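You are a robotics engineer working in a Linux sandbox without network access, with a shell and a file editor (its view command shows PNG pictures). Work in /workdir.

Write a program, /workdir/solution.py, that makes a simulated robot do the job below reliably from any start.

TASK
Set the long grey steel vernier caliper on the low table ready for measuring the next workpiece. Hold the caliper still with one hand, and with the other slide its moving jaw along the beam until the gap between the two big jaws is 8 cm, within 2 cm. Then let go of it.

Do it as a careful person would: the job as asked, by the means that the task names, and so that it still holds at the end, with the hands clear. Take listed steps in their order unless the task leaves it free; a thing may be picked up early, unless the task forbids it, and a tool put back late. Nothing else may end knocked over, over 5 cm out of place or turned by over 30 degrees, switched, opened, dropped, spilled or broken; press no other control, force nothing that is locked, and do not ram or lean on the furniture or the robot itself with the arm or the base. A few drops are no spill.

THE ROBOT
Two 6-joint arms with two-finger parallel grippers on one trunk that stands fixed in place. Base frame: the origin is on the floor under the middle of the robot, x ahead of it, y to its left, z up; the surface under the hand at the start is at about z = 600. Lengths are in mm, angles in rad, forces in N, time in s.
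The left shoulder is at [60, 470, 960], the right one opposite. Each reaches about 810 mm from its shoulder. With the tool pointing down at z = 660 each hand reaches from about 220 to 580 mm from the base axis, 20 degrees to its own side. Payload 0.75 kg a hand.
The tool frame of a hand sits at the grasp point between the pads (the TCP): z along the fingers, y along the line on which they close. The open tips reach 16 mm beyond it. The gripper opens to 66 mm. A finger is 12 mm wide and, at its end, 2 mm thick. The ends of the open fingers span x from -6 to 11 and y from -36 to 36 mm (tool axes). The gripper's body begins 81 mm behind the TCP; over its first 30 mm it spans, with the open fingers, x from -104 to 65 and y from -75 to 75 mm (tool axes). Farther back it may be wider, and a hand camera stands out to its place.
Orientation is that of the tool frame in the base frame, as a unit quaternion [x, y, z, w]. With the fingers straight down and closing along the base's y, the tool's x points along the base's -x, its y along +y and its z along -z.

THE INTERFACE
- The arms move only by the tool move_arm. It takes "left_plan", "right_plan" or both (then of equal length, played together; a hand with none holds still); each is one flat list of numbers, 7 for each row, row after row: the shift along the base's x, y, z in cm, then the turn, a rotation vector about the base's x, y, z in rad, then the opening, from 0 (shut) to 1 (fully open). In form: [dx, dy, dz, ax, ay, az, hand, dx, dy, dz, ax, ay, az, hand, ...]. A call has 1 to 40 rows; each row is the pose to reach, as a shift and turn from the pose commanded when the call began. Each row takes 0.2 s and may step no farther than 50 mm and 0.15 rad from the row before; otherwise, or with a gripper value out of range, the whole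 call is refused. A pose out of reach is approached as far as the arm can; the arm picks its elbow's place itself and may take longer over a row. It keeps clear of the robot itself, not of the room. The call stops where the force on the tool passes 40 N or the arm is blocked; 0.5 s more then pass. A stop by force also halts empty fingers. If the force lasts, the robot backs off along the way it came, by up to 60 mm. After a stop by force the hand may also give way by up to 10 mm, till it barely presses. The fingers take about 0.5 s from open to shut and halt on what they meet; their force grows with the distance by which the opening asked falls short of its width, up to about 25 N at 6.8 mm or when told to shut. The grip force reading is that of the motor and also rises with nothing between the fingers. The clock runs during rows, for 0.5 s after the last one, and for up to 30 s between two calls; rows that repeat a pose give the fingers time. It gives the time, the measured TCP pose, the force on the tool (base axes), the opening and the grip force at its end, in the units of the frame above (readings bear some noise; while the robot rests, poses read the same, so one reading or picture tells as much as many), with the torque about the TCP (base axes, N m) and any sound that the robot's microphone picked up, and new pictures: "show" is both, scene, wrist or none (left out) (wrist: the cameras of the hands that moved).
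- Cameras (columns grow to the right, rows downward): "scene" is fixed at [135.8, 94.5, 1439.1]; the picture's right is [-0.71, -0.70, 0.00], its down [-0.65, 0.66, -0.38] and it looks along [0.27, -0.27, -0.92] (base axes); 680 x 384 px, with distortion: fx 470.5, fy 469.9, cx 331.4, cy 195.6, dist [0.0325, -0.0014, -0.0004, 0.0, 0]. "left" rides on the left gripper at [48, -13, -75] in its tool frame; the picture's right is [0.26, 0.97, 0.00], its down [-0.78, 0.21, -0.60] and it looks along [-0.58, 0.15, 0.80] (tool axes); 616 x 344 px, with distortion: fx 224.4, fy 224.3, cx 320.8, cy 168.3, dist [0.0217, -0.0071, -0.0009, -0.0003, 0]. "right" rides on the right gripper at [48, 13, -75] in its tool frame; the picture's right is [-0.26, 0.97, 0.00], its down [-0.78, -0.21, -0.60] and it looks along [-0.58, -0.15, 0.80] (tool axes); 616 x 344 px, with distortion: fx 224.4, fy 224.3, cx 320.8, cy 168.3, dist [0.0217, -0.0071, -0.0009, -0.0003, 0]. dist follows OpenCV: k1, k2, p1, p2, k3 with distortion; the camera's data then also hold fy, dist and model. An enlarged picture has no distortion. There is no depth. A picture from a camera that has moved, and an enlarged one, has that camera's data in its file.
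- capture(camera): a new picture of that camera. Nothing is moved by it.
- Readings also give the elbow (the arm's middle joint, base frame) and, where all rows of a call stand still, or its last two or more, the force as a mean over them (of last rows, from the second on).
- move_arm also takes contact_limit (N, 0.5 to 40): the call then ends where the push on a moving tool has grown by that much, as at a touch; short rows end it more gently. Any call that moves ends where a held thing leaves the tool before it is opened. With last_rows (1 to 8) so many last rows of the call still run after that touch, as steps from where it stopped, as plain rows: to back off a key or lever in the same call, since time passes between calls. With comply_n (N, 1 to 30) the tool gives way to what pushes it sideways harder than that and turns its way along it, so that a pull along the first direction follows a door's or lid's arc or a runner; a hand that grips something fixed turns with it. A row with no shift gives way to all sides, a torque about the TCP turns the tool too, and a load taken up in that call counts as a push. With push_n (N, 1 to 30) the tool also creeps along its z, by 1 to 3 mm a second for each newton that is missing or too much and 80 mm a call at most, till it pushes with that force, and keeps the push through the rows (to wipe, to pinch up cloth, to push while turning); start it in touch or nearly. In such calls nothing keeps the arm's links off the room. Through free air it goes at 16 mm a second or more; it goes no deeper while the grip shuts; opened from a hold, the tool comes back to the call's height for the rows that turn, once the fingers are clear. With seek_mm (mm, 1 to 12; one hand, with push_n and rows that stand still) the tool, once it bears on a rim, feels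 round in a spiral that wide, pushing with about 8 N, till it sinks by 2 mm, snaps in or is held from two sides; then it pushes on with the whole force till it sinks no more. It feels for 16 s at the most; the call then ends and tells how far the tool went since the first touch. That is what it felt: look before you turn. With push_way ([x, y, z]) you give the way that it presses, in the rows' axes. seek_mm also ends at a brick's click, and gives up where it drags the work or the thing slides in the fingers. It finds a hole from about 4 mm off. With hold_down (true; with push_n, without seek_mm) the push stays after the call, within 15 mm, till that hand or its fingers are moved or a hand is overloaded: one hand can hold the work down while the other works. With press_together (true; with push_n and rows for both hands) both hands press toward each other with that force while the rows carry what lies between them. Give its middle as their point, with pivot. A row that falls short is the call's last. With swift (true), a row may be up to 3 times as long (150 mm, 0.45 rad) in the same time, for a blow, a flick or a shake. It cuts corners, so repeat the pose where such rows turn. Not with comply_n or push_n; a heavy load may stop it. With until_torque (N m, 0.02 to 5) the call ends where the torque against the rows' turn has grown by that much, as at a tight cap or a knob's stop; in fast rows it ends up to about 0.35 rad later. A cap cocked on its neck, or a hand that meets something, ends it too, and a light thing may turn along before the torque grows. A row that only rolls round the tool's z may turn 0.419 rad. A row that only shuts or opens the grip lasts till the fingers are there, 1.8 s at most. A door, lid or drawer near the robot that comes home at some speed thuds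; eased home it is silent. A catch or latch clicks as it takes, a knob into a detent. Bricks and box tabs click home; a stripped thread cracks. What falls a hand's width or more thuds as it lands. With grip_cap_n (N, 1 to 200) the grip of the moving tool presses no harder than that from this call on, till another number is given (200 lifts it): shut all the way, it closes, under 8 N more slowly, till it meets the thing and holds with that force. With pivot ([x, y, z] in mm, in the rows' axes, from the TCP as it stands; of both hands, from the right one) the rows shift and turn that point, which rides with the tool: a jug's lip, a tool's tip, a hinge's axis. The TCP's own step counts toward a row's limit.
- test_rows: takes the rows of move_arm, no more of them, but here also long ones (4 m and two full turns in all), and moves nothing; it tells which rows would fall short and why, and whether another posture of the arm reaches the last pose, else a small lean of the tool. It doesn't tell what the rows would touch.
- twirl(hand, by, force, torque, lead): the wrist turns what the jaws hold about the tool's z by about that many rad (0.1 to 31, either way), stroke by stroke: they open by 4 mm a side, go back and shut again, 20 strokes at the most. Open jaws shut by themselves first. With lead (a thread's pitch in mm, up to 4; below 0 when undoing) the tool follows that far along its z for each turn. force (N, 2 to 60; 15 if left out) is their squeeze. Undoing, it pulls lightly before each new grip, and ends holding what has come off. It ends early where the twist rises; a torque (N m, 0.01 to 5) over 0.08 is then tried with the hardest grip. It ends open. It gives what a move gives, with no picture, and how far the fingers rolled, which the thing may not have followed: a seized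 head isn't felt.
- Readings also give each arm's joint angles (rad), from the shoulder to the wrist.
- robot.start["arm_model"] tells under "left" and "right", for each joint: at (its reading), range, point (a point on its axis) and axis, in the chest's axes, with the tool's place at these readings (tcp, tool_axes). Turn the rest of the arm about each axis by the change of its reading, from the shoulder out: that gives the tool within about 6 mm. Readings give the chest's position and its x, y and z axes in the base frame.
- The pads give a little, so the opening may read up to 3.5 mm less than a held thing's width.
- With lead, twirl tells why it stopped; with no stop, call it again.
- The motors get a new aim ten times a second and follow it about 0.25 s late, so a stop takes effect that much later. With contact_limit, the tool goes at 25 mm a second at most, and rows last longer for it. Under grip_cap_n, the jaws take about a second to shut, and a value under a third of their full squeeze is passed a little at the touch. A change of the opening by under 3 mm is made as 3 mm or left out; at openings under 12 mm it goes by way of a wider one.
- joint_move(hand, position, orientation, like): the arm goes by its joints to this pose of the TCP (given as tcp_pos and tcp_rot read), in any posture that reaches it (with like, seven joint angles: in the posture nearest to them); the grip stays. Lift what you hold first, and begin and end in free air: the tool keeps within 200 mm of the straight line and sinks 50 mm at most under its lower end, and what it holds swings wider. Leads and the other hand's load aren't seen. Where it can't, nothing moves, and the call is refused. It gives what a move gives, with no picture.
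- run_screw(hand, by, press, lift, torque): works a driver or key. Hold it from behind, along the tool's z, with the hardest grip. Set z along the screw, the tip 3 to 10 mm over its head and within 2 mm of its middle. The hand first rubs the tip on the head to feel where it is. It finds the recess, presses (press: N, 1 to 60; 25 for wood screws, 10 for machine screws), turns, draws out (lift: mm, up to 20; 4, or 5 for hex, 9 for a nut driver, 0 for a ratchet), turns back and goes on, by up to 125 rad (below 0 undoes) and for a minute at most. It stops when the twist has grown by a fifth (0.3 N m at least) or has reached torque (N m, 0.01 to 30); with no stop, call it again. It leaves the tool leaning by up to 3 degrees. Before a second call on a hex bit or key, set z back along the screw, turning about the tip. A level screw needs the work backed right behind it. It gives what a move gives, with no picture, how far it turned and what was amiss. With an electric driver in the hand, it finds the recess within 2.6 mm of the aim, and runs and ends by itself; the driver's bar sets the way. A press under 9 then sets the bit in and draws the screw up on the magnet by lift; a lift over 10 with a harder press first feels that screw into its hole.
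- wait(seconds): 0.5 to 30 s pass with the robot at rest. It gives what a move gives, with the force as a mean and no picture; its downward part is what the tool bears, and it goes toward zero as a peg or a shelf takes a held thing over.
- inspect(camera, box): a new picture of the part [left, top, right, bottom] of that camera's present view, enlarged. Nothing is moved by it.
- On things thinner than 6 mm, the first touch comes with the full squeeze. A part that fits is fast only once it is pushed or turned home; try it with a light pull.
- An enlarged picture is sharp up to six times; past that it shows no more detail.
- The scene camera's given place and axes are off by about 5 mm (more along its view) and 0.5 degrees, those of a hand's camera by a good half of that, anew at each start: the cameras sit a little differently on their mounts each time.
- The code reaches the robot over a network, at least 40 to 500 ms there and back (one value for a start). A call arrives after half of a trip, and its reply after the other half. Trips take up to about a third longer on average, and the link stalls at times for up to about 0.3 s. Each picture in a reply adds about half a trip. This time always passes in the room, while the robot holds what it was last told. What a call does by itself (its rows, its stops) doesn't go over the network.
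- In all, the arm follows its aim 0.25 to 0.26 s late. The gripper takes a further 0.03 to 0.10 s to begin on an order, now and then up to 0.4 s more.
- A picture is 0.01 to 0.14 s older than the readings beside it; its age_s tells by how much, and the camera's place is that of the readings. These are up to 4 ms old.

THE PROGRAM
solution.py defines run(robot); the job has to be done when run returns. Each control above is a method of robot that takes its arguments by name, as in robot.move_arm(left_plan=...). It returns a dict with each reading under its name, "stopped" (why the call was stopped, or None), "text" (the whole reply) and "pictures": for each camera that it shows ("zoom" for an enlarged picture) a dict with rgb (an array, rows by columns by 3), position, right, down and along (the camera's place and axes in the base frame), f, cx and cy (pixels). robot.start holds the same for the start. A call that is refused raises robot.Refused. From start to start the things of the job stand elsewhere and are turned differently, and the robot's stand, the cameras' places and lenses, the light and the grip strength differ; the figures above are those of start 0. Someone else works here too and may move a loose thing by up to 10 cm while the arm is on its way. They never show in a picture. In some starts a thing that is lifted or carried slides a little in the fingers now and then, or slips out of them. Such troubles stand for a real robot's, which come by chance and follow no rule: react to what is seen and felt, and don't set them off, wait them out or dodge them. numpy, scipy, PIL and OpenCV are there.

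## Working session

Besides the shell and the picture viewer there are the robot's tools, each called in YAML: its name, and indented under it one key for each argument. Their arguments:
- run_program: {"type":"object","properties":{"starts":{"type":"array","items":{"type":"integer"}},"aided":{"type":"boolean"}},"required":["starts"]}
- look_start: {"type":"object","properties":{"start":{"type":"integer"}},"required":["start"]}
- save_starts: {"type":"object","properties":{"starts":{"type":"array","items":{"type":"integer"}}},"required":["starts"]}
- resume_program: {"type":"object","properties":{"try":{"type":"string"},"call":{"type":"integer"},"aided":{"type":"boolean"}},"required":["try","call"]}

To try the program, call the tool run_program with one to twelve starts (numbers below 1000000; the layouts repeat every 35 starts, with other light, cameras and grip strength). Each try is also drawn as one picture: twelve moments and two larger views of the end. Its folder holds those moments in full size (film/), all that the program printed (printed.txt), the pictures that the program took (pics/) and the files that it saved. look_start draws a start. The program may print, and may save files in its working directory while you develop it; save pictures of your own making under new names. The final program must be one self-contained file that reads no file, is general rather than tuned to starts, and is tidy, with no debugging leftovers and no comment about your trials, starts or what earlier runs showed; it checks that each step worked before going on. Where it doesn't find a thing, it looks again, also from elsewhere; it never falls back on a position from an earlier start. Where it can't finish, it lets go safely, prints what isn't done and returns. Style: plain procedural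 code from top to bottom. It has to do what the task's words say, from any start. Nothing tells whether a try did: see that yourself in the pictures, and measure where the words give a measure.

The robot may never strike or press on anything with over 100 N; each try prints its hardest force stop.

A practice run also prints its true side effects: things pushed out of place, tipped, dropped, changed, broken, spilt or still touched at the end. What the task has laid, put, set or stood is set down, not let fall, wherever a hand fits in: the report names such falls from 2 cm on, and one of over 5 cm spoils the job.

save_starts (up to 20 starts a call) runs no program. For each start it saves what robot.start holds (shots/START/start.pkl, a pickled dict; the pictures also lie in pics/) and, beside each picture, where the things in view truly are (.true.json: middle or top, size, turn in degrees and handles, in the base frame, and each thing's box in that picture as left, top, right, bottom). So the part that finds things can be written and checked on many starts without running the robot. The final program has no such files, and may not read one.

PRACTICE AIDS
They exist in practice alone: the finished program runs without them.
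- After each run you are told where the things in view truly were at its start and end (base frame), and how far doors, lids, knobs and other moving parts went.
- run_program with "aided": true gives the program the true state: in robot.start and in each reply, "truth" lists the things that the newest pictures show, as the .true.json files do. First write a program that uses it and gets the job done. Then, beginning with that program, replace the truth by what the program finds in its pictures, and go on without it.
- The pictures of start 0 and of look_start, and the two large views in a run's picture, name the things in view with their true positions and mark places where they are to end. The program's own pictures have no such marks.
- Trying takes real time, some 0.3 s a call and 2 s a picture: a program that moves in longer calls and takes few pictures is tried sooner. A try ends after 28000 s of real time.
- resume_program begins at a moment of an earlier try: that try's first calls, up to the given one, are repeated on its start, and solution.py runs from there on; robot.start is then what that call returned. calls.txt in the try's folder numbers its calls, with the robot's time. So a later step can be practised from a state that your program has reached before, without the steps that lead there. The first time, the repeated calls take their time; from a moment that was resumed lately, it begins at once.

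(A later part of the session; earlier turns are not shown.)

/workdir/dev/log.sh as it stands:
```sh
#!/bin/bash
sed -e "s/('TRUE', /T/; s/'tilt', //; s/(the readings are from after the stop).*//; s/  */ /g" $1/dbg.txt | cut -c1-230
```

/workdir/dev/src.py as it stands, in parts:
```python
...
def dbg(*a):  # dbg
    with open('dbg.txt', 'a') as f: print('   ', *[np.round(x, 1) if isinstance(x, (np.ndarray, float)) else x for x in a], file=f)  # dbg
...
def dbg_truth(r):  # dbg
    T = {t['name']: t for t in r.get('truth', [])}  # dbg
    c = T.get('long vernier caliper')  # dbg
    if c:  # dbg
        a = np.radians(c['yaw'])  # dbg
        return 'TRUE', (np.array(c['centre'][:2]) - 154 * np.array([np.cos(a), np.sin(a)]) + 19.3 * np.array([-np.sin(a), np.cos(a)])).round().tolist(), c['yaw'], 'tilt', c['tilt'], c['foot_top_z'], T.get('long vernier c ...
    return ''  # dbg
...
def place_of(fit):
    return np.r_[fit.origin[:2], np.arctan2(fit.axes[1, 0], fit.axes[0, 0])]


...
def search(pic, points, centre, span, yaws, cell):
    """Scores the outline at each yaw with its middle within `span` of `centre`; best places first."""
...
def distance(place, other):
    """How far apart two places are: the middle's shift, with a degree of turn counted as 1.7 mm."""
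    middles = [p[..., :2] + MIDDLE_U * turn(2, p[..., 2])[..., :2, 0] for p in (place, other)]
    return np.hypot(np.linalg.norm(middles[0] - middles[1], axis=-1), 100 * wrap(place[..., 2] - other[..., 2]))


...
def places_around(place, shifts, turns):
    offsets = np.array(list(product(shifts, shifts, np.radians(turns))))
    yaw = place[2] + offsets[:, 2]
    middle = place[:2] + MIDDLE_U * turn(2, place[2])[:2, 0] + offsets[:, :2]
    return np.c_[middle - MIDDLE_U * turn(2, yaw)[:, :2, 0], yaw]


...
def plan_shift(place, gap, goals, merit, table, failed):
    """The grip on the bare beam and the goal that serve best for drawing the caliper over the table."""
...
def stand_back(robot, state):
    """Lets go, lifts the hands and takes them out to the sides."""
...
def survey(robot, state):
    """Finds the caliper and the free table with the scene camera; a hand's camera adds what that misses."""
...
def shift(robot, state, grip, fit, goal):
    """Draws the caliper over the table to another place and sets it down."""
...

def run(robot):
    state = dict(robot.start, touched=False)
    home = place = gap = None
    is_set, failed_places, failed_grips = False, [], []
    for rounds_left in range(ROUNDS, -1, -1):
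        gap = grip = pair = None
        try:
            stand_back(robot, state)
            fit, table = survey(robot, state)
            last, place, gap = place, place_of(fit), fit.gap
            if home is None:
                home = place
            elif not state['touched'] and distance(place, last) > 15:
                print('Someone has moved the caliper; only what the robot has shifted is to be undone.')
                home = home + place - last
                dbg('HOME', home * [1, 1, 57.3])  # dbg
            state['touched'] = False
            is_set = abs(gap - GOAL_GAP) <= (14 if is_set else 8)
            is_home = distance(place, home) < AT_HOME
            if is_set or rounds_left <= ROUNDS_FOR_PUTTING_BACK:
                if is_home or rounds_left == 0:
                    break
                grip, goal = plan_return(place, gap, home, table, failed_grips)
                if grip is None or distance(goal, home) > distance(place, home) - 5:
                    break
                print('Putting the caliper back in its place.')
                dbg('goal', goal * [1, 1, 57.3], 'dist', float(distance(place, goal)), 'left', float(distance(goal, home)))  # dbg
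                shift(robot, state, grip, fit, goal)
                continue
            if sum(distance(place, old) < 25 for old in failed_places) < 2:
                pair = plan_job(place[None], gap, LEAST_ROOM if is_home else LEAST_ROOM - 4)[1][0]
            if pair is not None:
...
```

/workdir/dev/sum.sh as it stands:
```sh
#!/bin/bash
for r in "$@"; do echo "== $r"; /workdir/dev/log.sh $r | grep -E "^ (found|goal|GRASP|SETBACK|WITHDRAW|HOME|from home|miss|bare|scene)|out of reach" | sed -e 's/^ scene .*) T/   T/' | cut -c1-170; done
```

```bash
cd /workdir; sed -n 290,510p dev/src.py
```

```text
def likely_gap(pic, origin, axes):
    points = outline(0, 2.0)
    points = points[(points[:, 6] == 1) & (points[:, 0] > 19.5)]
    scores = []
    for gap in range(0, 201, 2):
        _, _, offset, height, seen = find_edges(pic, origin + gap * axes[:, 0], axes, points, 3)
        scores.append((seen * np.clip(height, 0, 0.25) * (1 - np.abs(offset) / 5)).sum())
    return 2.0 * np.argmax(scores)


def find_anywhere(pic, tilt):
    """The best fit on the whole table, whatever the gap."""
    points = outline(0, 3.0)
    points = points[points[:, 6] == 0]
    points[points[:, 0] < 19, 2:4] *= 2.5    # the head, not the length of beam in view, fixes the place
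    places = search(pic, points, np.array([380.0, 0.0]), 330, np.radians(range(0, 360, 2)), 3.0)
    tried, fits = [], []
    for place in places:
        if len(tried) < 4 and all(abs(wrap(place[2] - yaw)) > 0.15 for yaw in tried):
            tried.append(place[2])
            fits.append(refine(pic, *frame(place), likely_gap(pic, *frame(place)), tilt))
    return max(fits, key=support)


def find_near(pic, expected, tilt):
    """The best fit within a few cm and degrees of the expected one."""
    middle = expected.origin + MIDDLE_U * expected.axes[:, 0]
    yaws = place_of(expected)[2] + np.radians(range(-10, 11))
    place = search(pic, outline(expected.gap, 3.0), middle, 45, yaws, 2.0)[0]
    fits = [refine(pic, *start, expected.gap, tilt) for start in (expected[:2], frame(place))]
    dbg('near', *map(dbg_fit, fits))  # dbg
    return max(fits, key=support)


def bare_table(pic, fit):
    """Maps in 5 mm cells: the table's free top, with the caliper's own place, and the mm to other things."""
    xs, ys = np.arange(0, 800, 5.0), np.arange(-500, 500, 5.0)
    logs = np.log(from_above(pic, cv2.GaussianBlur(np.float32(pic['rgb']), (0, 0), 2.0), xs, ys, TABLE_Z) + 2)
    warmth, redness = logs[..., 0] - logs[..., 2], logs[..., 0] + logs[..., 2] - 2 * logs[..., 1]
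    own = np.zeros(warmth.shape, np.uint8)
    for shape, _, _, rides in PARTS:
        corners = fit.origin + (np.array(shape) + [fit.gap * rides, 0]) @ fit.axes[:, :2].T
        cv2.fillPoly(own, [np.rint((corners[:, :2] - [xs[0], ys[0]]) / 5).astype(np.int32)], 1)
    near = cv2.dilate(own, np.ones((7, 7))) > 0
    seen = cv2.erode(from_above(pic, pic['clear'], xs, ys, TABLE_Z), np.ones((3, 3))) > 0
    spot = fit.origin + 70 * fit.axes[:, 0]
    table = seen & ~near & (cv2.dilate(own, np.ones((11, 11))) > 0)
    table &= np.hypot(*np.meshgrid(xs - spot[0], ys - spot[1])) < 110
    if not table.any():
        raise Setback('the table round the caliper is not in view')
    warm = warmth > (np.median(warmth[table]) + np.median(warmth[seen & (own > 0)])) / 2
    redness -= np.median(redness[table])
    top = cv2.medianBlur(np.uint8(warm & (redness > -0.07) & (redness < 0.25) | near), 5) > 0
    taken = ~top & (redness > -0.07) & seen
    taken[:, xs < 280] = taken[:, xs == 280]    # nearer than this, the robot's own base is in the picture
    return top, 5 * cv2.distanceTransform(np.uint8(~taken), cv2.DIST_L2, 3)


# ---------------------------------------------------------------- planning

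def looked_up(image, places, points):
    origin, axes = frame(places)
    spots = origin[..., None, :2] + np.array(points, float) @ axes[..., :2, :2].swapaxes(-1, -2)
    return map_coordinates(np.float32(image), [spots[..., 1] / 5 + 100, spots[..., 0] / 5], order=0, mode='nearest')


def misfit(places, gap, table):
    """How many points of the caliper would lack the table under them or come close to other things."""
    bearing = [(10, 20), (10, -50), (90, 25), (90, -25), (150 + gap / 3, 0)]
    rim = [*product((0, 30 + gap), (35, 0, -40, -75)), *product(range(60, 310, 40), (-20, 20))]
    return (looked_up(table[0], places, bearing) == 0).sum(-1) + (looked_up(table[1], places, rim) < 17).sum(-1)


def rests(places, gap, table):
    """Whether the caliper can be left there: with its weight well over the table, and on nothing else."""
    weight = [(102 + gap / 3 + 22 * np.cos(a), 22 * np.sin(a) - 6) for a in np.radians(range(0, 360, 45))]
    corners = [(u + gap * rides, v) for shape, _, _, rides in PARTS for u, v in shape]
    return looked_up(table[0], places, weight).all(-1) & looked_up(table[1], places, corners).all(-1)


def distance(place, other):
    """How far apart two places are: the middle's shift, with a degree of turn counted as 1.7 mm."""
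    middles = [p[..., :2] + MIDDLE_U * turn(2, p[..., 2])[..., :2, 0] for p in (place, other)]
    return np.hypot(np.linalg.norm(middles[0] - middles[1], axis=-1), 100 * wrap(place[..., 2] - other[..., 2]))


def between(place, other, share):
    yaw = place[..., 2] + share * wrap(other[..., 2] - place[..., 2])
    middles = [p[..., :2] + MIDDLE_U * turn(2, p[..., 2])[..., :2, 0] for p in (place, other)]
    middle = middles[0] + share * (middles[1] - middles[0])
    return np.concatenate([middle - MIDDLE_U * turn(2, yaw)[..., :2, 0], yaw[..., None]], -1)


def places_around(place, shifts, turns):
    offsets = np.array(list(product(shifts, shifts, np.radians(turns))))
    yaw = place[2] + offsets[:, 2]
    middle = place[:2] + MIDDLE_U * turn(2, place[2])[:2, 0] + offsets[:, :2]
    return np.c_[middle - MIDDLE_U * turn(2, yaw)[:, :2, 0], yaw]


def grips(hand, u, v, width, pitches, rolls, flips):
    return [Grip(hand, u, v, width, *rest) for rest in product(np.radians(pitches), np.radians(rolls), flips)]


def awkwardness(grip):
    return 30 * grip.pitch ** 2 + 1.8 * grip.width * (grip.roll * 4.0) ** 2


def plan_job(places, gap, need):
    """For each place: the best pair of holding and sliding grips, and its merit (-inf if there is none)."""
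    merit, pairs = np.full(len(places), -np.inf), np.empty(len(places), object)
    for slider, holder in (('right', 'left'), ('left', 'right')):
        slides = []
        for grip in grips(slider, BLOCK_U + gap, BLOCK_V, BLOCK_WIDTH, (-30, -20, -10, 0), (-4, 0, 4), (0,)):
            spare = np.minimum(grip_room(places, grip), grip_room(places, grip._replace(u=BLOCK_U + GOAL_GAP)))
            slides.append((grip, spare))
        open_to = np.flatnonzero(np.max([spare for _, spare in slides], 0) >= need)
        for hold in grips(holder, TAIL_U, 0, BEAM_WIDTH, (-10, 0, 10, 20, 30), (-7, 0, 7), (0, 1)):
            hold_spare = np.zeros(len(places))
            hold_spare[open_to] = grip_room(places[open_to], hold)
            for slide, slide_spare in slides:
                spare = np.minimum(hold_spare, slide_spare)
                value = np.minimum(spare, AMPLE_ROOM + 10) - awkwardness(hold) - awkwardness(slide)
                better = np.flatnonzero((spare >= need) & (value > merit))
                if len(better):
                    better = better[hands_apart(places[better], hold, slide) >= 28]
                    merit[better] = value[better]
                    for i in better:
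                        pairs[i] = (hold, slide)
    return merit, pairs


def hands_apart(places, hold, slide):
    """The least distance between the two arms, with the slider at its farthest."""
    slide = slide._replace(u=max(slide.u, BLOCK_U + GOAL_GAP))
    holding = arm_balls(hold.hand, *grip_pose(*frame(places), hold))
    least = []
    for lift in (0, HOVER):
        sliding = arm_balls(slide.hand, *grip_pose(*frame(places), slide, lift))
        gaps = np.linalg.norm(holding[..., None, :] - sliding[..., None, :, :], axis=-1) - RADII[:, None] - RADII
        least.append(gaps.min((-1, -2)))
    return np.minimum(*least)


def plan_shift(place, gap, goals, merit, table, failed):
    """The grip on the bare beam and the goal that serve best for drawing the caliper over the table."""
    spots = [u for u in range(45, 290, 20) if u > gap + 120 or u < gap - 10]
    choices = [grip for hand in SHOULDER for u in spots
               for grip in grips(hand, u, 0, BEAM_WIDTH, (-25, -12, 0, 12, 25), (-10, -5, 0, 5, 10), (0, 1))]
    choices = [(min(spare, AMPLE_ROOM) - awkwardness(grip) - 0.06 * abs(grip.u - 110) - 8 * grip.flip
                - 8 * sum(old.hand == grip.hand and abs(old.u - grip.u) < 30 for old in failed), grip)
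               for grip in choices for spare in [grip_room(place, grip)] if spare >= LEAST_ROOM]
    merit = merit - 12 * sum(misfit(between(place, goals, share), gap, table) for share in (0.2, 0.4, 0.6, 0.8))
    order = np.argsort(-merit)[:min(300, np.isfinite(merit).sum())]
    best = (-np.inf, None, None)
    for value, grip in sorted(choices, key=lambda choice: -choice[0])[:150] if len(order) else []:
        way = np.array([between(place, goals[order], share) for share in (0.25, 0.5, 0.75, 1.0)])
        spares = grip_room(way, grip).min(0)
        rolls = arm_angles(grip.hand, *grip_pose(*frame(way), grip))[..., 5]
        first_roll = arm_angles(grip.hand, *grip_pose(*frame(place), grip))[5]
        unbroken = np.abs(np.diff(rolls, axis=0, prepend=first_roll)).max(0) < np.pi
        total = value + merit[order] + 0.5 * np.minimum(spares - AMPLE_ROOM, 0)
        total = np.where((spares >= LEAST_ROOM) & unbroken, total, -np.inf)
        if total.max() > best[0]:
            best = (total.max(), grip, goals[order[total.argmax()]])
    return best[1:]


def plan_reach(place, gap, home, table, failed_places, failed_grips):
    """The shift to a place near home where both hands reach well, or the first part of the way there."""
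    goals = places_around(place, range(-180, 181, 15), range(-130, 131, 10))
    goals = goals[misfit(goals, gap, table) == 0]
    merit = plan_job(goals, gap, LEAST_ROOM + 4)[0] - 0.3 * distance(goals, home)
    merit -= 20 * sum(distance(goals, old) < 40 for old in failed_places)
    for share in (1.0, 0.6, 0.3):
        stops = between(place, goals, share)
        safe = misfit(stops, gap, table) == 0
        grip, goal = plan_shift(place, gap, stops[safe], merit[safe], table, failed_grips)
        if grip is not None:
            return grip, goal
    raise Setback('there is no way to bring the caliper within reach of both hands')


def plan_return(place, gap, home, table, failed_grips):
    """The shift that brings the caliper home, or as near as one grip can."""
    goals = places_around(home, range(-60, 61, 10), range(-30, 31, 6))
    goals = goals[rests(goals, gap, table)]
    return plan_shift(place, gap, goals, -distance(goals, home), table, failed_grips)


# ---------------------------------------------------------------- moving

def pose(state, hand):
    return np.array(state[hand + '_tcp_pos']), Rotation.from_quat(state[hand + '_tcp_rot']).as_matrix()


def play(robot, state, plans):
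    """Runs the rows of one hand or both and keeps the readings in `state`."""
    try:
        reply = robot.move_arm(**{hand + '_plan': np.ravel(rows).tolist() for hand, rows in plans.items()})
    except robot.Refused as reason:
        raise Setback('a move was refused: %s' % reason)
    state.update(reply)
    for hand in plans:  # dbg
        dbg(' ', reply['t'], hand, 'd', np.array(plans[hand][-1][:3]) * 10, np.degrees(plans[hand][-1][3:6]), '->', pose(reply, hand)[0], 'F', reply[hand + '_ft_force'], 'w', reply[hand + '_width'], dbg_truth(reply), *[k + ': ' + str(v) for k, v in reply.items() if 'reach' in k or 'left the' in k], reply['stopped'] or '')  # dbg
    if reply['stopped']:
        raise Setback('a move was stopped: %s' % reply['stopped'])


def nudge(robot, state, hand, shift, opening, spin=(0, 0, 0), pace=10.0):
    count = int(max(np.linalg.norm(shift) / pace, np.linalg.norm(spin) * 200 / pace)) + 1
    shares = np.minimum(np.arange(1, count + 2) / count, 1)
    play(robot, state, {hand: [[*(s * np.array(shift) / 10), *(s * np.array(spin)), opening] for s in shares]})


def travel(robot, state, goals, opening):
    """Takes hands through free air to the given arm angles, rolling the wrist early on."""
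    starts = {hand: arm_angles(hand, *pose(state, hand)) for hand in goals}
    count = int(max(np.abs(goals[hand] - starts[hand]) @ [16, 16, 12, 12, 12, 0] for hand in goals)) + 2
    count = max(count, *[int(abs(goals[hand][5] - starts[hand][5]) * 16) for hand in goals])
    count += count // 4
```

```bash
cd /workdir; dev/sum.sh runs/026_start18; ls runs/026_start18 runs/026_start16; cat runs/026_start18/printed.txt
```

```text
== runs/026_start18
   T[399.0, -84.0], 103.0, 0, [600.0, 607.0], 2.0)
 found ([399.3, -90.5, 599.5], [102.8, -0.0, 0.1], 'gap 2.2 match 0.96 n 409 jaws 1.00')
 goal [ 327.8 -139.2 92.8] dist 66.0
 GRASP left 145 [12. 0.] 0
 SETBACK the caliper is not where it was seen
   T[427.0, -113.0], 75.0, 0, [600.0, 607.0], 2.6)
 found ([427.6, -120.2, 599.9], [74.9, -0.0, -0.0], 'gap 3.2 match 0.95 n 407 jaws 0.98')
 HOME [ 427.6 -120.2 74.9]
 goal [ 345.9 -140. 94.9] dist 140.2
 GRASP left 285 [ 0. -10.] 0
 bare 0
 miss [ 0.2 -0.1 4.7] [ 0.6 -0.3 0.1] friction 10.5
   T[346.0, -143.0], 95.0, 0, [600.0, 607.0], 2.5)
 found ([345.5, -149.6, 599.6], [94.6, -0.0, 0.0], 'gap 2.6 match 0.95 n 407 jaws 1.00')
 GRASP left 289.0 [0. 0.] 1
 bare 0
 miss [ 1.8 1.4 -2.9] [ 0.4 -0.2 -0.5] friction 14.3
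 GRASP right 94.2 [-30. 0.] 0
 miss [0.4 0.9 2.7] [-0.6 0.2 0.4] friction 11.2
   T[338.0, -143.0], 94.0, 0, [600.0, 607.0], 78.8)
 found ([337.0, -149.2, 600.8], [93.7, -0.0, 0.0], 'gap 79.4 match 0.96 n 503 jaws 1.00')
 goal [ 412.3 -125.2 68.9] dist 147.9 left 14.5
 GRASP right 45 [-12. 5.] 0
 bare 0
 miss [-1.4 1. 5.7] [ 0.7 0.5 -0.1] friction 12.7
   T[418.0, -116.0], 69.0, 0, [600.0, 607.0], 78.8)
 found ([416.4, -122.8, 601.0], [68.6, -0.0, -0.1], 'gap 79.9 match 0.97 n 509 jaws 0.99')
 from home 14.3
runs/026_start16:
calls.txt
dbg.txt
film
film.png
log.pkl
pics
printed.txt
solution.py

runs/026_start18:
calls.txt
dbg.txt
film
film.png
log.pkl
pics
printed.txt
solution.py
Drawing the caliper to where both hands reach it.
Setback: the caliper is not where it was seen.
Someone has moved the caliper; only what the robot has shifted is to be undone.
Drawing the caliper to where both hands reach it.
Holding the beam and sliding the jaw from a gap of 3 mm.
Putting the caliper back in its place.
The gap is 80 mm and the hands are clear.
```

```bash
cd /workdir; cat > dev/moves.py <<'E'
import sys,re,glob,numpy as np
for d in sorted(glob.glob('/workdir/runs/*')):
    try: L=open(d+'/dbg.txt').read().splitlines()
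    except Exception: continue
    seq=[]
    for l in L:
        m=re.search(r"TRUE', \[([-\d.]+), ([-\d.]+)\], ([-\d.]+)",l)
        if not m: continue
        p=tuple(map(float,m.groups()))
        w=re.search(r" w ([-\d.]+)",l)
        seq.append((p,float(w.group(1)) if w else 99))
    if not seq: continue
    jumps=[]
    for (a,wa),(b,wb) in zip(seq,seq[1:]):
        ca=np.array(a[:2])+70*np.array([np.cos(np.radians(a[2])),np.sin(np.radians(a[2]))]); cb=np.array(b[:2])+70*np.array([np.cos(np.radians(b[2])),np.sin(np.radians(b[2]))])
        if np.linalg.norm(ca-cb)>35 and wb>24: jumps.append((a,b))
    if jumps: print(d[-12:], 'orig',seq[0][0],'jumps',jumps,'end',seq[-1][0])
E
python3 dev/moves.py
```

```text
/009_start10 orig (482.0, -69.0, 162.0) jumps [((457.0, 77.0, -154.0), (520.0, 33.0, -160.0))] end (378.0, 208.0, -119.0)
/009_start11 orig (438.0, -10.0, 169.0) jumps [((438.0, -10.0, 169.0), (490.0, -17.0, -175.0))] end (491.0, 18.0, -169.0)
s/009_start8 orig (496.0, -138.0, -177.0) jumps [((496.0, -138.0, -177.0), (565.0, -126.0, -176.0))] end (591.0, -127.0, -176.0)
s/025_start1 orig (253.0, -146.0, 96.0) jumps [((253.0, -146.0, 96.0), (313.0, -178.0, 97.0))] end (311.0, -177.0, 97.0)
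/025_start12 orig (489.0, -155.0, 153.0) jumps [((377.0, -168.0, 111.0), (421.0, -176.0, 102.0))] end (421.0, -176.0, 102.0)
s/025_start3 orig (345.0, -74.0, 122.0) jumps [((345.0, -74.0, 122.0), (372.0, -120.0, 100.0))] end (373.0, -116.0, 100.0)
s/025_start6 orig (395.0, -88.0, 139.0) jumps [((395.0, -88.0, 139.0), (434.0, -125.0, 143.0))] end (440.0, -139.0, 143.0)
s/025_start9 orig (345.0, -79.0, 85.0) jumps [((326.0, -131.0, 94.0), (249.0, -131.0, 88.0))] end (244.0, -131.0, 88.0)
/026_start12 orig (489.0, -155.0, 153.0) jumps [((489.0, -155.0, 153.0), (526.0, -63.0, 163.0))] end (521.0, -68.0, 162.0)
/026_start14 orig (270.0, -81.0, 79.0) jumps [((270.0, -81.0, 79.0), (262.0, -128.0, 82.0))] end (264.0, -126.0, 82.0)
/026_start16 orig (440.0, -182.0, 94.0) jumps [((440.0, -182.0, 94.0), (488.0, -191.0, 73.0))] end (488.0, -191.0, 73.0)
/026_start18 orig (399.0, -84.0, 103.0) jumps [((399.0, -84.0, 103.0), (427.0, -113.0, 75.0))] end (418.0, -116.0, 69.0)
/026_start19 orig (450.0, -92.0, 148.0) jumps [((450.0, -92.0, 148.0), (499.0, -128.0, 150.0))] end (502.0, -122.0, 151.0)
```

```bash
cd /workdir; ls runs; for r in runs/009_start11; do ls $r; grep -c . $r/dbg.txt; grep -o "TRUE', [^)]*)" $r/dbg.txt | uniq | head -40; done
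```

```text
002_start5
003_start5
004_start5
005_start5
006_start1
006_start4
007_start1
008_start4
008_start5
009_start0
009_start10
009_start11
009_start15
009_start2
009_start8
010_start11
011_start11
012_start11
013_start11
014_start11
015_start4
016_start4
017_start4
018_start11
019_start11
020_start5
021_start5
022_start11
023_start10
024_start10
025_start1
025_start10
025_start11
025_start12
025_start3
025_start6
025_start7
025_start9
026_start12
026_start13
026_start14
026_start16
026_start17
026_start18
026_start19
026_start7
026_start9
calls.txt
dbg.txt
film
film.png
log.pkl
pics
printed.txt
solution.py
216
TRUE', [438.0, -10.0], 169.0, 'tilt', 0, [600.0, 607.0], 2.0)
TRUE', [490.0, -17.0], -175.0, 'tilt', 0, [600.0, 607.0], 5.4)
TRUE', [490.0, -18.0], -175.0, 'tilt', 0, [600.0, 607.0], 5.4)
TRUE', [489.0, -0.0], -170.0, 'tilt', 0, [600.0, 607.0], 5.4)
TRUE', [486.0, 33.0], -161.0, 'tilt', 0, [600.0, 607.0], 5.4)
TRUE', [483.0, 57.0], -154.0, 'tilt', 0, [600.0, 607.0], 5.4)
TRUE', [472.0, 88.0], -145.0, 'tilt', 0, [600.0, 608.0], 5.4)
TRUE', [470.0, 106.0], -141.0, 'tilt', 0, [600.0, 607.0], 5.4)
TRUE', [468.0, 107.0], -140.0, 'tilt', 0, [600.0, 607.0], 5.4)
TRUE', [471.0, 125.0], -137.0, 'tilt', 1, [600.0, 615.0], 5.4)
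TRUE', [469.0, 156.0], -131.0, 'tilt', 2, [600.0, 617.0], 5.4)
TRUE', [465.0, 171.0], -127.0, 'tilt', 1, [600.0, 612.0], 5.4)
TRUE', [458.0, 193.0], -121.0, 'tilt', 1, [600.0, 610.0], 5.4)
TRUE', [458.0, 193.0], -121.0, 'tilt', 0, [600.0, 607.0], 5.4)
TRUE', [460.0, 191.0], -122.0, 'tilt', 0, [600.0, 607.0], 5.4)
TRUE', [460.0, 191.0], -122.0, 'tilt', 0, [600.0, 607.0], 5.3)
TRUE', [460.0, 191.0], -122.0, 'tilt', 0, [600.0, 607.0], 5.2)
TRUE', [460.0, 191.0], -122.0, 'tilt', 0, [600.0, 607.0], 5.1)
TRUE', [460.0, 191.0], -122.0, 'tilt', 0, [600.0, 607.0], 5.2)
TRUE', [460.0, 190.0], -122.0, 'tilt', 1, [600.0, 610.0], 18.9)
TRUE', [461.0, 190.0], -122.0, 'tilt', 1, [600.0, 610.0], 42.3)
TRUE', [467.0, 187.0], -123.0, 'tilt', 0, [600.0, 608.0], 61.3)
TRUE', [468.0, 186.0], -123.0, 'tilt', 0, [600.0, 608.0], 79.3)
TRUE', [469.0, 185.0], -123.0, 'tilt', 0, [600.0, 608.0], 80.2)
TRUE', [467.0, 186.0], -123.0, 'tilt', 0, [600.0, 607.0], 80.3)
TRUE', [474.0, 166.0], -129.0, 'tilt', 0, [600.0, 607.0], 78.9)
TRUE', [480.0, 143.0], -136.0, 'tilt', 0, [600.0, 607.0], 78.6)
TRUE', [484.0, 118.0], -143.0, 'tilt', 0, [600.0, 607.0], 78.5)
TRUE', [487.0, 97.0], -149.0, 'tilt', 0, [600.0, 608.0], 78.5)
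TRUE', [493.0, 71.0], -156.0, 'tilt', 1, [600.0, 611.0], 78.5)
TRUE', [494.0, 46.0], -162.0, 'tilt', 1, [600.0, 613.0], 78.5)
TRUE', [491.0, 19.0], -169.0, 'tilt', 1, [600.0, 613.0], 78.5)
TRUE', [491.0, 18.0], -169.0, 'tilt', 0, [600.0, 607.0], 78.5)
```

```bash
cd /workdir; cut -c1-110 runs/026_start18/calls.txt | head -24; echo ...;  cut -c1-110 runs/026_start18/calls.txt | tail -12; for r in runs/023_start10 runs/024_start10 runs/022_start11; do echo $r; dev/sum.sh $r | grep -E " T\[" | head; done; cat dev/mkexp.py
```

```text
1 6.3 s move_arm
2 6.5 s capture
3 8.8 s inspect
4 18.2 s move_arm
5 18.5 s capture
6 20.4 s move_arm
7 21.8 s move_arm
8 22.1 s capture
9 23.4 s move_arm
10 24.6 s move_arm
11 25.8 s move_arm
12 27.6 s move_arm
13 35.6 s move_arm
14 35.9 s capture
15 38.3 s inspect
16 45.8 s move_arm
17 46.1 s capture
18 48.1 s move_arm
19 49.5 s move_arm
20 49.8 s capture
21 51.2 s move_arm
22 52.4 s move_arm
23 53.5 s move_arm
24 54.8 s move_arm
...
179 293.7 s move_arm
180 294.9 s move_arm
181 296.1 s move_arm
182 297.3 s move_arm
183 298.5 s move_arm
184 299.7 s move_arm
185 301.4 s move_arm
186 303.2 s move_arm
187 305.2 s move_arm
188 312.6 s move_arm
189 312.9 s capture
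190 315.2 s inspect
runs/023_start10
runs/024_start10
runs/022_start11
import sys
x,y,yaw=map(float,sys.argv[1:4])
s=open('/workdir/dev/src.py').read()
s=s.replace("state = dict(robot.start, touched=False)","state = dict(robot.start, touched=True)\n    state.update(robot.wait(seconds=0.5))")
s=s.replace("home, failed_places, failed_grips = None, [], []","home, failed_places, failed_grips = np.array([%f,%f,np.radians(%f)]), [], []"%(x,y,yaw))
s=s.replace("distance(place, home) < 30","distance(place, home) < 8").replace("distance(place, home) - 12","distance(place, home) - 4")
s=s.replace("ROUNDS = 14","ROUNDS = 2")
open('/workdir/solution.py','w').write(s)sed: can't read runs/023_start10/dbg.txt: No such file or directory
sed: can't read runs/024_start10/dbg.txt: No such file or directory
sed: can't read runs/022_start11/dbg.txt: No such file or directory
```

```bash
cd /workdir; cat > dev/mkexp.py <<'E'
import sys
x,y,yaw=map(float,sys.argv[1:4])
s=open('/workdir/dev/src.py').read()
s=s[:s.index('def run(robot):')]+'''
def run(robot):
    state = dict(robot.start, touched=False)
    state.update(robot.wait(seconds=0.5))
    target = np.array([%f, %f, np.radians(%f)])
    for k in range(4):
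        try:
            stand_back(robot, state)
            fit, table = survey(robot, state)
            t = dbg_truth(robot.capture(camera='scene'))
            place = place_of(fit)
            true = np.r_[t[1], np.radians(t[2])]
            print('true', t)
            home = target + place - true
            if distance(place, home) < 5 or k == 3:
                break
            goals = places_around(home, range(-60, 61, 10), range(-30, 31, 6))
            grip, goal = plan_shift(place, fit.gap, goals, -distance(goals, home), table, [])
            if grip is None or distance(goal, home) > distance(place, home) - 3:
                print('stuck'); break
            shift(robot, state, grip, fit, goal)
        except Setback as e:
            print(e)
''' % (x,y,yaw)
open('/workdir/solution.py','w').write(s)
E
python3 dev/mkexp.py 427 -113 110
```

```text
(no output)
```

resume_program:
  try: "026_start18"
  call: 188
  aided: true

```text
start 18: the program ran to its end; ended at 392 s after 54 calls; force stops 0; side effects: none; picture: runs/027_start18/film.png
truly, at the start (base frame, mm): long vernier caliper middle [383.0, 70.0, 604.0], turned 103.0 degrees; long vernier caliper slider middle [405.0, -32.0, 603.0], slid to 2.0 (shut 0.0, open 200.0); long vernier caliper lock screw middle [365.0, -33.0, 605.0], turned to 0.0 degrees (shut 0.0, open 90.0); dark steel plate middle [545.0, -363.0, 603.0], turned 90.0 degrees; pipe wrench middle [780.0, 55.0, 615.0], turned 176.0 degrees
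truly, at the end (base frame, mm): long vernier caliper middle [390.0, 41.0, 604.0], turned 109.0 degrees; long vernier caliper slider middle [398.0, 14.0, 603.0], slid to 79.0 (shut 0.0, open 200.0); dark steel plate middle [545.0, -363.0, 603.0], turned 90.0 degrees; long vernier caliper lock screw middle [358.0, 8.0, 605.0], turned to 0.0 degrees (shut 0.0, open 90.0)
truly, parts that move: long vernier caliper slider slides from 0 (shut) to 200 (open) mm: 2 at the start, 2 to 81.1 on the way, 79 at the end; long vernier caliper lock screw turns from 0 (shut) to 90 (open) degrees: 0 at the start, 0 to 0 on the way, 0 at the end
true ('TRUE', [418.0, -116.0], 69.0, 'tilt', 0, [600.0, 607.0], 78.8)
true ('TRUE', [422.0, -111.0], 109.0, 'tilt', 0, [600.0, 607.0], 79.0)
```

```bash
cd /workdir; python3 dev/mkexp.py 398 -143 100
```

```text
(no output)
```

resume_program:
  try: "026_start18"
  call: 188
  aided: true

```text
start 18: the program ran to its end; ended at 441 s after 84 calls; force stops 1, the hardest at 40 N; side effects: caliper was pushed out of place; picture: runs/028_start18/film.png
truly, at the start (base frame, mm): long vernier caliper middle [383.0, 70.0, 604.0], turned 103.0 degrees; long vernier caliper slider middle [405.0, -32.0, 603.0], slid to 2.0 (shut 0.0, open 200.0); long vernier caliper lock screw middle [365.0, -33.0, 605.0], turned to 0.0 degrees (shut 0.0, open 90.0); dark steel plate middle [545.0, -363.0, 603.0], turned 90.0 degrees; pipe wrench middle [780.0, 55.0, 615.0], turned 176.0 degrees
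truly, at the end (base frame, mm): long vernier caliper middle [394.0, 13.0, 604.0], turned 98.0 degrees; long vernier caliper slider middle [396.0, -15.0, 603.0], slid to 79.2 (shut 0.0, open 200.0); dark steel plate middle [545.0, -363.0, 603.0], turned 90.0 degrees; long vernier caliper lock screw middle [356.0, -13.0, 605.0], turned to 0.0 degrees (shut 0.0, open 90.0)
truly, parts that move: long vernier caliper slider slides from 0 (shut) to 200 (open) mm: 2 at the start, 2 to 79.3 on the way, 79.2 at the end; long vernier caliper lock screw turns from 0 (shut) to 90 (open) degrees: 0 at the start, 0 to 0 on the way, 0 at the end
true ('TRUE', [418.0, -116.0], 69.0, 'tilt', 0, [600.0, 607.0], 78.8)
a move was stopped: stopped in row 2 (right hand): the force on the tool passed its limit at 40 N (the readings are from after the stop); the commanded pose is now the measured one
true ('TRUE', [418.0, -116.0], 69.0, 'tilt', 0, [600.0, 607.0], 78.8)
true ('TRUE', [396.0, -142.0], 98.0, 'tilt', 0, [600.0, 607.0], 79.2)
stuck
```

```bash
cd /workdir; python3 dev/mkexp.py 385 -80 103
```

```text
(no output)
```

resume_program:
  try: "026_start18"
  call: 188
  aided: true

```text
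start 18: the program ran to its end; ended at 396 s after 57 calls; force stops 0; side effects: none; picture: runs/029_start18/film.png
truly, at the start (base frame, mm): long vernier caliper middle [383.0, 70.0, 604.0], turned 103.0 degrees; long vernier caliper slider middle [405.0, -32.0, 603.0], slid to 2.0 (shut 0.0, open 200.0); long vernier caliper lock screw middle [365.0, -33.0, 605.0], turned to 0.0 degrees (shut 0.0, open 90.0); dark steel plate middle [545.0, -363.0, 603.0], turned 90.0 degrees; pipe wrench middle [780.0, 55.0, 615.0], turned 176.0 degrees
truly, at the end (base frame, mm): long vernier caliper middle [369.0, 76.0, 604.0], turned 102.0 degrees; long vernier caliper slider middle [373.0, 48.0, 603.0], slid to 78.9 (shut 0.0, open 200.0); dark steel plate middle [545.0, -363.0, 603.0], turned 90.0 degrees; long vernier caliper lock screw middle [333.0, 48.0, 605.0], turned to 0.0 degrees (shut 0.0, open 90.0)
truly, parts that move: long vernier caliper slider slides from 0 (shut) to 200 (open) mm: 2 at the start, 2 to 79 on the way, 78.9 at the end; long vernier caliper lock screw turns from 0 (shut) to 90 (open) degrees: 0 at the start, 0 to 0 on the way, 0 at the end
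true ('TRUE', [418.0, -116.0], 69.0, 'tilt', 0, [600.0, 607.0], 78.8)
true ('TRUE', [382.0, -79.0], 102.0, 'tilt', 0, [600.0, 607.0], 78.9)
```

```bash
cd /workdir; python3 dev/mkexp.py 475 -125 100
```

```text
(no output)
```

resume_program:
  try: "026_start18"
  call: 188
  aided: true

```text
start 18: the program ran to its end; ended at 483 s after 105 calls; force stops 0; side effects: caliper was pushed out of place; picture: runs/030_start18/film.png
truly, at the start (base frame, mm): long vernier caliper middle [383.0, 70.0, 604.0], turned 103.0 degrees; long vernier caliper slider middle [405.0, -32.0, 603.0], slid to 2.0 (shut 0.0, open 200.0); long vernier caliper lock screw middle [365.0, -33.0, 605.0], turned to 0.0 degrees (shut 0.0, open 90.0); dark steel plate middle [545.0, -363.0, 603.0], turned 90.0 degrees; pipe wrench middle [780.0, 55.0, 615.0], turned 176.0 degrees
truly, at the end (base frame, mm): long vernier caliper middle [446.0, 15.0, 604.0], turned 93.0 degrees; long vernier caliper slider middle [446.0, -13.0, 603.0], slid to 79.0 (shut 0.0, open 200.0); dark steel plate middle [545.0, -363.0, 603.0], turned 90.0 degrees; long vernier caliper lock screw middle [406.0, -7.0, 605.0], turned to 0.0 degrees (shut 0.0, open 90.0)
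truly, parts that move: long vernier caliper slider slides from 0 (shut) to 200 (open) mm: 2 at the start, 2 to 79 on the way, 79 at the end; long vernier caliper lock screw turns from 0 (shut) to 90 (open) degrees: 0 at the start, 0 to 0 on the way, 0 at the end
true ('TRUE', [418.0, -116.0], 69.0, 'tilt', 0, [600.0, 607.0], 78.8)
true ('TRUE', [435.0, -140.0], 93.0, 'tilt', 0, [600.0, 607.0], 79.0)
the caliper is not where it was seen
true ('TRUE', [435.0, -140.0], 93.0, 'tilt', 0, [600.0, 607.0], 79.0)
the caliper is not where it was seen
true ('TRUE', [435.0, -140.0], 93.0, 'tilt', 0, [600.0, 607.0], 79.0)
```

```bash
cd /workdir; dev/log.sh runs/026_start18 | head -22; echo; dev/log.sh runs/009_start11 | head -22; echo;  dev/log.sh runs/030_start18 | grep -v "^ [0-9]" | cut -c1-250
```

```text
 6.3 left d [-81.2 108.8 -1.7] [-0.4 -1.1 10.2] -> [399. 373.3 817.4] F [13.6, -4.6, -5.3] w 65.9 T[399.0, -84.0], 103.0, 0, [600.0, 607.0], 2.0) 
 6.3 right d [ 4.6 -245.5 -13.1] [ 0.6 -1. -29.9] -> [ 398. -373. 819.8] F [14.6, 4.4, -5.2] w 65.9 T[399.0, -84.0], 103.0, 0, [600.0, 607.0], 2.0) 
 scene ([399.5, -90.6, 600.8], [102.7, -0.0, 0.0], 'gap 3.5 match 0.95 n 405 jaws 0.98') T[399.0, -84.0], 103.0, 0, [600.0, 607.0], 2.0)
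 found ([399.3, -90.5, 599.5], [102.8, -0.0, 0.1], 'gap 2.2 match 0.96 n 409 jaws 1.00')
 goal [ 327.8 -139.2 92.8] dist 66.0
 GRASP left 145 [12. 0.] 0
 18.2 left d [ -32.3 -320.4 -150.5] [ -7.9 -11.2 -86.9] -> [368.4 61.2 674. ] F [-8.5, 12.9, 8.1] w 42.9 T[399.0, -84.0], 103.0, 0, [600.0, 607.0], 2.0) 
 near ([407.2, -75.8, 598.0], [106.1, -0.2, -2.1], 'gap 2.9 match 0.55 n 145 jaws 0.00') ([405.6, -70.6, 600.3], [106.2, 1.8, -1.5], 'gap 2.8 match 0.83 n 210 jaws 0.43')
 sight ([405.6, -70.6, 600.3], [106.2, 1.8, -1.5], 'gap 2.8 match 0.83 n 210 jaws 0.43')
 20.4 left d [ -3.2 9.6 -26.1] [0.5 0.3 3.4] -> [366.9 67.2 649.2] F [-0.7, 2.3, 5.7] w 42.9 T[427.0, -113.0], 75.0, 0, [600.0, 607.0], 2.6) 
 21.8 left d [ -1.7 3.6 -10.3] [0.3 0.4 0.1] -> [365.4 69.7 639.6] F [-2.0, 2.6, 5.0] w 42.9 T[427.0, -113.0], 75.0, 0, [600.0, 607.0], 2.6) 
 sight ([406.5, -70.3, 600.2], [106.3, 1.4, -1.5], 'gap 2.8 match 0.02 n 6 jaws 0.00')
 SETBACK the caliper is not where it was seen
 23.4 left d [0. 0. 2.6] [0. 0. 0.] -> [364.7 70.4 639.1] F [0.3, -1.1, 0.9] w 42.9 T[427.0, -113.0], 75.0, 0, [600.0, 607.0], 2.6) 
 24.6 left d [0. 0. 2.] [0. 0. 0.] -> [363.7 71.5 638.4] F [5.5, -4.9, -1.3] w 65.9 T[427.0, -113.0], 75.0, 0, [600.0, 607.0], 2.6) 
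 25.8 left d [ 1.7 -1.8 7.6] [-0.3 -0.2 0. ] -> [361.6 74. 636.7] F [6.1, -7.4, -7.8] w 65.9 T[427.0, -113.0], 75.0, 0, [600.0, 607.0], 2.6) 
 27.6 left d [ 3.8 -4.3 34.3] [-0.7 -0.6 0.1] -> [363.5 70.6 665.4] F [7.8, -11.2, -12.9] w 65.9 T[427.0, -113.0], 75.0, 0, [600.0, 607.0], 2.6) 
 35.6 left d [ 36.5 305.4 154.6] [11. 3.8 24.6] -> [405.1 365.5 831.1] F [13.8, -4.9, -7.8] w 65.9 T[427.0, -113.0], 75.0, 0, [600.0, 607.0], 2.6) 
 35.6 right d [ 2.7 -2.3 -1.3] [ 0.1 -0.5 -0.4] -> [ 400.1 -376. 821.9] F [-0.5, 1.1, -0.4] w 65.9 T[427.0, -113.0], 75.0, 0, [600.0, 607.0], 2.6) 
 scene ([428.8, -120.5, 600.0], [74.9, 0.0, -0.0], 'gap 4.4 match 0.93 n 391 jaws 0.98') T[427.0, -113.0], 75.0, 0, [600.0, 607.0], 2.6)
 found ([427.6, -120.2, 599.9], [74.9, -0.0, -0.0], 'gap 3.2 match 0.95 n 407 jaws 0.98')
 HOME [ 427.6 -120.2 74.9]

 6.6 left d [-26.1 136.9 34.2] [-0.4 -1. 16.8] -> [398.5 373.8 817.4] F [11.5, -4.5, -5.3] w 66.1 T[438.0, -10.0], 169.0, 0, [600.0, 607.0], 2.0) 
 6.6 right d [ 4.3 -243.1 -57.1] [ 0.4 -0.6 -29.7] -> [ 397.7 -374.5 817.3] F [15.4, 5.1, -6.6] w 66.1 T[438.0, -10.0], 169.0, 0, [600.0, 607.0], 2.0) 
 scene ([449.8, -14.6, 600.8], [168.5, -0.0, 0.0], 'gap 3.2 match 0.85 n 358') T[438.0, -10.0], 169.0, 0, [600.0, 607.0], 2.0)
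 found scene ([450.1, -14.0, 601.2], [168.4, -0.1, 0.1], 'gap 2.4 match 0.88 n 377')
 goal [454.9 178.2 238.4] dist 146.5
 GRASP left 145 [0. 5.] 0
 18.3 left d [ -90.2 -357.2 -151.5] [ -5.5 -0.9 -28.1] -> [312.9 22.8 671. ] F [-7.9, 13.1, 7.1] w 42.9 T[490.0, -17.0], -175.0, 0, [600.0, 607.0], 5.4) 
 sight ([455.4, -17.3, 598.2], [170.6, -0.6, -2.0], 'gap 3.0 match 0.08 n 22')
 search ([485.4, -14.7, 599.2], [173.1, 4.8, -1.1], 'gap 2.3 match 0.21 n 70')
 SETBACK the caliper is not where it was seen
 26.9 left d [ 87.1 353.2 149. ] [ 5. 1.8 41.1] -> [396.7 370. 814.6] F [11.3, -4.7, -6.8] w 66.1 T[490.0, -17.0], -175.0, 0, [600.0, 607.0], 5.4) 
 26.9 right d [ 2.8 -0.8 1.4] [ 0.3 -0.9 -0.4] -> [ 400. -375.7 819.2] F [6.9, 2.7, -7.5] w 66.1 T[490.0, -17.0], -175.0, 0, [600.0, 607.0], 5.4) 
 scene ([502.0, -21.6, 600.4], [-175.5, -0.0, 0.1], 'gap 6.5 match 0.85 n 427') T[490.0, -17.0], -175.0, 0, [600.0, 607.0], 5.4)
 found scene ([501.7, -20.3, 602.5], [-175.5, -0.1, 0.2], 'gap 5.5 match 0.96 n 484')
 goal [ 444.4 196.5 -115.5] dist 141.3
 GRASP right 265 [0. 0.] 0
 38.9 right d [-156.1 334.5 -153.2] [-0.1 -0. 34.3] -> [246.2 -45.2 674.4] F [-6.0, -13.6, 7.0] w 42.9 T[490.0, -17.0], -175.0, 0, [600.0, 607.0], 5.4) 
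 sight ([499.5, -6.3, 601.7], [-170.9, -0.4, -0.0], 'gap 5.6 match 0.08 n 30')
 search ([499.3, 1.0, 600.2], [-173.6, -1.9, -0.6], 'gap 6.1 match 0.68 n 172')
 41.6 right d [-10.2 16.3 -28.3] [1. 1.3 2.1] -> [236.8 -30. 645.9] F [-4.7, -13.4, 8.5] w 42.9 T[490.0, -17.0], -175.0, 0, [600.0, 607.0], 5.4) 
 43.0 right d [-0.8 1.1 -8.8] [ 0.1 -0.1 0.3] -> [236. -28.7 638.1] F [-3.1, -9.4, 7.1] w 42.9 T[490.0, -17.0], -175.0, 0, [600.0, 607.0], 5.4) 
 sight ([487.2, -0.1, 606.9], [-173.4, -1.2, 1.2], 'gap 6.0 match 0.61 n 259')

 scene ([417.6, -123.2, 600.8], [68.8, -0.0, -0.1], 'gap 79.5 match 0.93 n 483 jaws 0.93') T[418.0, -116.0], 69.0, 0, [600.0, 607.0], 78.8)
 found ([416.4, -122.8, 601.0], [68.6, -0.0, -0.1], 'gap 79.9 match 0.97 n 509 jaws 0.99')
 GRASP right 45 [-12. 0.] 0
 near ([420.5, -122.5, 596.5], [76.3, -1.4, -1.4], 'gap 76.8 match 0.93 n 152 jaws 0.00') ([420.5, -122.6, 596.3], [76.4, -1.5, -1.0], 'gap 77.1 match 0.95 n 155 jaws 0.00')
 sight ([420.5, -122.6, 596.3], [76.4, -1.5, -1.0], 'gap 77.1 match 0.95 n 155 jaws 0.00')
 sight ([421.3, -121.1, 594.8], [76.6, -2.5, -0.9], 'gap 77.9 match 0.95 n 145 jaws 0.00')
 bare 0
 sight ([421.0, -120.6, 594.9], [76.8, -2.8, 0.9], 'gap 78.4 match 0.95 n 143 jaws 0.00')
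 miss [-0.6 -0.6 3.2] [0.5 0.2 0.3] friction 11.0
 scene ([434.3, -146.6, 600.8], [92.3, -0.0, 0.0], 'gap 80.5 match 0.96 n 499 jaws 0.99') T[435.0, -140.0], 93.0, 0, [600.0, 607.0], 79.0)
 found ([433.4, -146.3, 600.6], [92.3, -0.0, -0.0], 'gap 79.7 match 0.97 n 504 jaws 1.00')
 GRASP left 245 [12. 0.] 0
 near ([448.2, -143.4, 600.8], [95.9, 2.2, -0.7], 'gap 79.7 match 0.37 n 181 jaws 0.00') ([446.6, -128.8, 601.7], [95.9, 1.7, -0.7], 'gap 79.8 match 0.66 n 306 jaws 0.21')
 sight ([446.6, -128.8, 601.7], [95.9, 1.7, -0.7], 'gap 79.8 match 0.66 n 306 jaws 0.21')
 sight ([448.3, -130.0, 602.4], [95.8, 2.0, -0.1], 'gap 79.4 match 0.54 n 269 jaws 0.02')
 sight ([449.3, -130.2, 603.0], [95.7, 2.0, 0.1], 'gap 79.4 match 0.49 n 247 jaws 0.02')
 scene ([434.2, -146.6, 600.7], [92.3, 0.0, -0.0], 'gap 79.8 match 0.96 n 497 jaws 0.99') T[435.0, -140.0], 93.0, 0, [600.0, 607.0], 79.0)
 found ([433.4, -146.4, 600.7], [92.3, -0.0, -0.0], 'gap 79.8 match 0.96 n 504 jaws 1.00')
 GRASP left 245 [12. 0.] 0
 near ([446.7, -134.9, 601.9], [95.8, 4.1, -0.3], 'gap 79.9 match 0.45 n 213 jaws 0.02') ([446.3, -129.2, 601.5], [95.8, 1.8, -0.5], 'gap 79.9 match 0.65 n 304 jaws 0.11')
 sight ([446.3, -129.2, 601.5], [95.8, 1.8, -0.5], 'gap 79.9 match 0.65 n 304 jaws 0.11')
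 sight ([448.5, -130.8, 602.5], [95.8, 2.1, 0.1], 'gap 79.6 match 0.53 n 266 jaws 0.04')
 sight ([449.9, -132.2, 602.5], [95.8, 2.1, -0.0], 'gap 79.6 match 0.47 n 240 jaws 0.02')
 scene ([434.3, -146.6, 600.8], [92.3, 0.0, -0.0], 'gap 79.9 match 0.96 n 499 jaws 0.99') T[435.0, -140.0], 93.0, 0, [600.0, 607.0], 79.0)
 found ([433.3, -146.4, 600.7], [92.3, -0.0, -0.0], 'gap 79.8 match 0.96 n 503 jaws 1.00')
```

```bash
cd /workdir; cat > solution.py <<'E'
import numpy as np
def show(r):
    for t in r.get('truth', []):
        if 'caliper' in t['name'] and 'lock' not in t['name']:
            print(r['t'], r['left_tcp_pos'], {k: v for k, v in t.items() if k in ('name','centre','yaw','tilt','foot_top_z','now')})
def run(robot):
    show(robot.start)
    for k in range(8):
        show(robot.move_arm(left_plan=[0,0,-0.35,0,0,0,0.65]))
    show(robot.wait(seconds=2))
E
```

```text
(no output)
```

resume_program:
  try: "026_start18"
  call: 5
  aided: true

```text
start 18: the program ran to its end; ended at 30 s after 9 calls; force stops 0; side effects: none; picture: runs/031_start18/film.png
truly, at the start (base frame, mm): long vernier caliper middle [383.0, 70.0, 604.0], turned 103.0 degrees; long vernier caliper slider middle [405.0, -32.0, 603.0], slid to 2.0 (shut 0.0, open 200.0); long vernier caliper lock screw middle [365.0, -33.0, 605.0], turned to 0.0 degrees (shut 0.0, open 90.0); dark steel plate middle [545.0, -363.0, 603.0], turned 90.0 degrees; pipe wrench middle [780.0, 55.0, 615.0], turned 176.0 degrees
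truly, at the end (base frame, mm): long vernier caliper middle [486.0, 31.0, 604.0], turned 75.0 degrees; long vernier caliper slider middle [458.0, -70.0, 603.0], slid to 2.6 (shut 0.0, open 200.0); long vernier caliper lock screw middle [422.0, -52.0, 605.0], turned to 0.0 degrees (shut 0.0, open 90.0); dark steel plate middle [545.0, -363.0, 603.0], turned 90.0 degrees; pipe wrench middle [780.0, 55.0, 615.0], turned 176.0 degrees
truly, parts that move: long vernier caliper slider slides from 0 (shut) to 200 (open) mm: 2 at the start, 2 to 2.6 on the way, 2.6 at the end; long vernier caliper lock screw turns from 0 (shut) to 90 (open) degrees: 0 at the start, 0 to 0 on the way, 0 at the end
tre': [383.0, 70.0, 604.0], 'yaw': 103.0, 'tilt': 0, 'foot_top_z': [600.0, 607.0]}
18.5 [368.5, 61.2, 674.0] {'name': 'long vernier caliper slider', 'centre': [405.0, -32.0, 603.0], 'now': 2.0}
19.6 [368.3, 61.6, 670.2] {'name': 'long vernier caliper', 'centre': [383.0, 70.0, 604.0], 'yaw': 103.0, 'tilt': 0, 'foot_top_z': [600.0, 607.0]}
19.6 [368.3, 61.6, 670.2] {'name': 'long vernier caliper slider', 'centre': [405.0, -32.0, 603.0], 'now': 2.0}
20.6 [368.4, 61.3, 666.3] {'name': 'long vernier caliper', 'centre': [383.0, 70.0, 604.0], 'yaw': 103.0, 'tilt': 0, 'foot_top_z': [600.0, 607.0]}
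20.6 [368.4, 61.3, 666.3] {'name': 'long vernier caliper slider', 'centre': [405.0, -32.0, 603.0], 'now': 2.0}
21.8 [368.4, 61.0, 662.9] {'name': 'long vernier caliper', 'centre': [486.0, 31.0, 604.0], 'yaw': 75.0, 'tilt': 0, 'foot_top_z': [600.0, 607.0]}
21.8 [368.4, 61.0, 662.9] {'name': 'long vernier caliper slider', 'centre': [458.0, -70.0, 603.0], 'now': 2.6}
22.7 [368.3, 61.1, 659.5] {'name': 'long vernier caliper', 'centre': [486.0, 31.0, 604.0], 'yaw': 75.0, 'tilt': 0, 'foot_top_z': [600.0, 607.0]}
22.7 [368.3, 61.1, 659.5] {'name': 'long vernier caliper slider', 'centre': [458.0, -70.0, 603.0], 'now': 2.6}
23.7 [367.9, 61.4, 655.8] {'name': 'long vernier caliper', 'centre': [486.0, 31.0, 604.0], 'yaw': 75.0, 'tilt': 0, 'foot_top_z': [600.0, 607.0]}
23.7 [367.9, 61.4, 655.8] {'name': 'long vernier caliper slider', 'centre': [458.0, -70.0, 603.0], 'now': 2.6}
24.7 [367.8, 61.3, 651.7] {'name': 'long vernier caliper', 'centre': [486.0, 31.0, 604.0], 'yaw': 75.0, 'tilt': 0, 'foot_top_z': [600.0, 607.0]}
24.7 [367.8, 61.3, 651.7] {'name': 'long vernier caliper slider', 'centre': [458.0, -70.0, 603.0], 'now': 2.6}
25.7 [367.2, 61.2, 648.8] {'name': 'long vernier caliper', 'centre': [486.0, 31.0, 604.0], 'yaw': 75.0, 'tilt': 0, 'foot_top_z': [600.0, 607.0]}
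25.7 [367.2, 61.2, 648.8] {'name': 'long vernier caliper slider', 'centre': [458.0, -70.0, 603.0], 'now': 2.6}
26.6 [367.9, 60.4, 645.8] {'name': 'long vernier caliper', 'centre': [486.0, 31.0, 604.0], 'yaw': 75.0, 'tilt': 0, 'foot_top_z': [600.0, 607.0]}
26.6 [367.9, 60.4, 645.8] {'name': 'long vernier caliper slider', 'centre': [458.0, -70.0, 603.0], 'now': 2.6}
29.4 [368.4, 59.4, 645.7] {'name': 'long vernier caliper', 'centre': [486.0, 31.0, 604.0], 'yaw': 75.0, 'tilt': 0, 'foot_top_z': [600.0, 607.0]}
29.4 [368.4, 59.4, 645.7] {'name': 'long vernier caliper slider', 'centre': [458.0, -70.0, 603.0], 'now': 2.6}
```

```bash
cd /workdir; python3 dev/mkexp.py 427 -113 79
```

```text
(no output)
```

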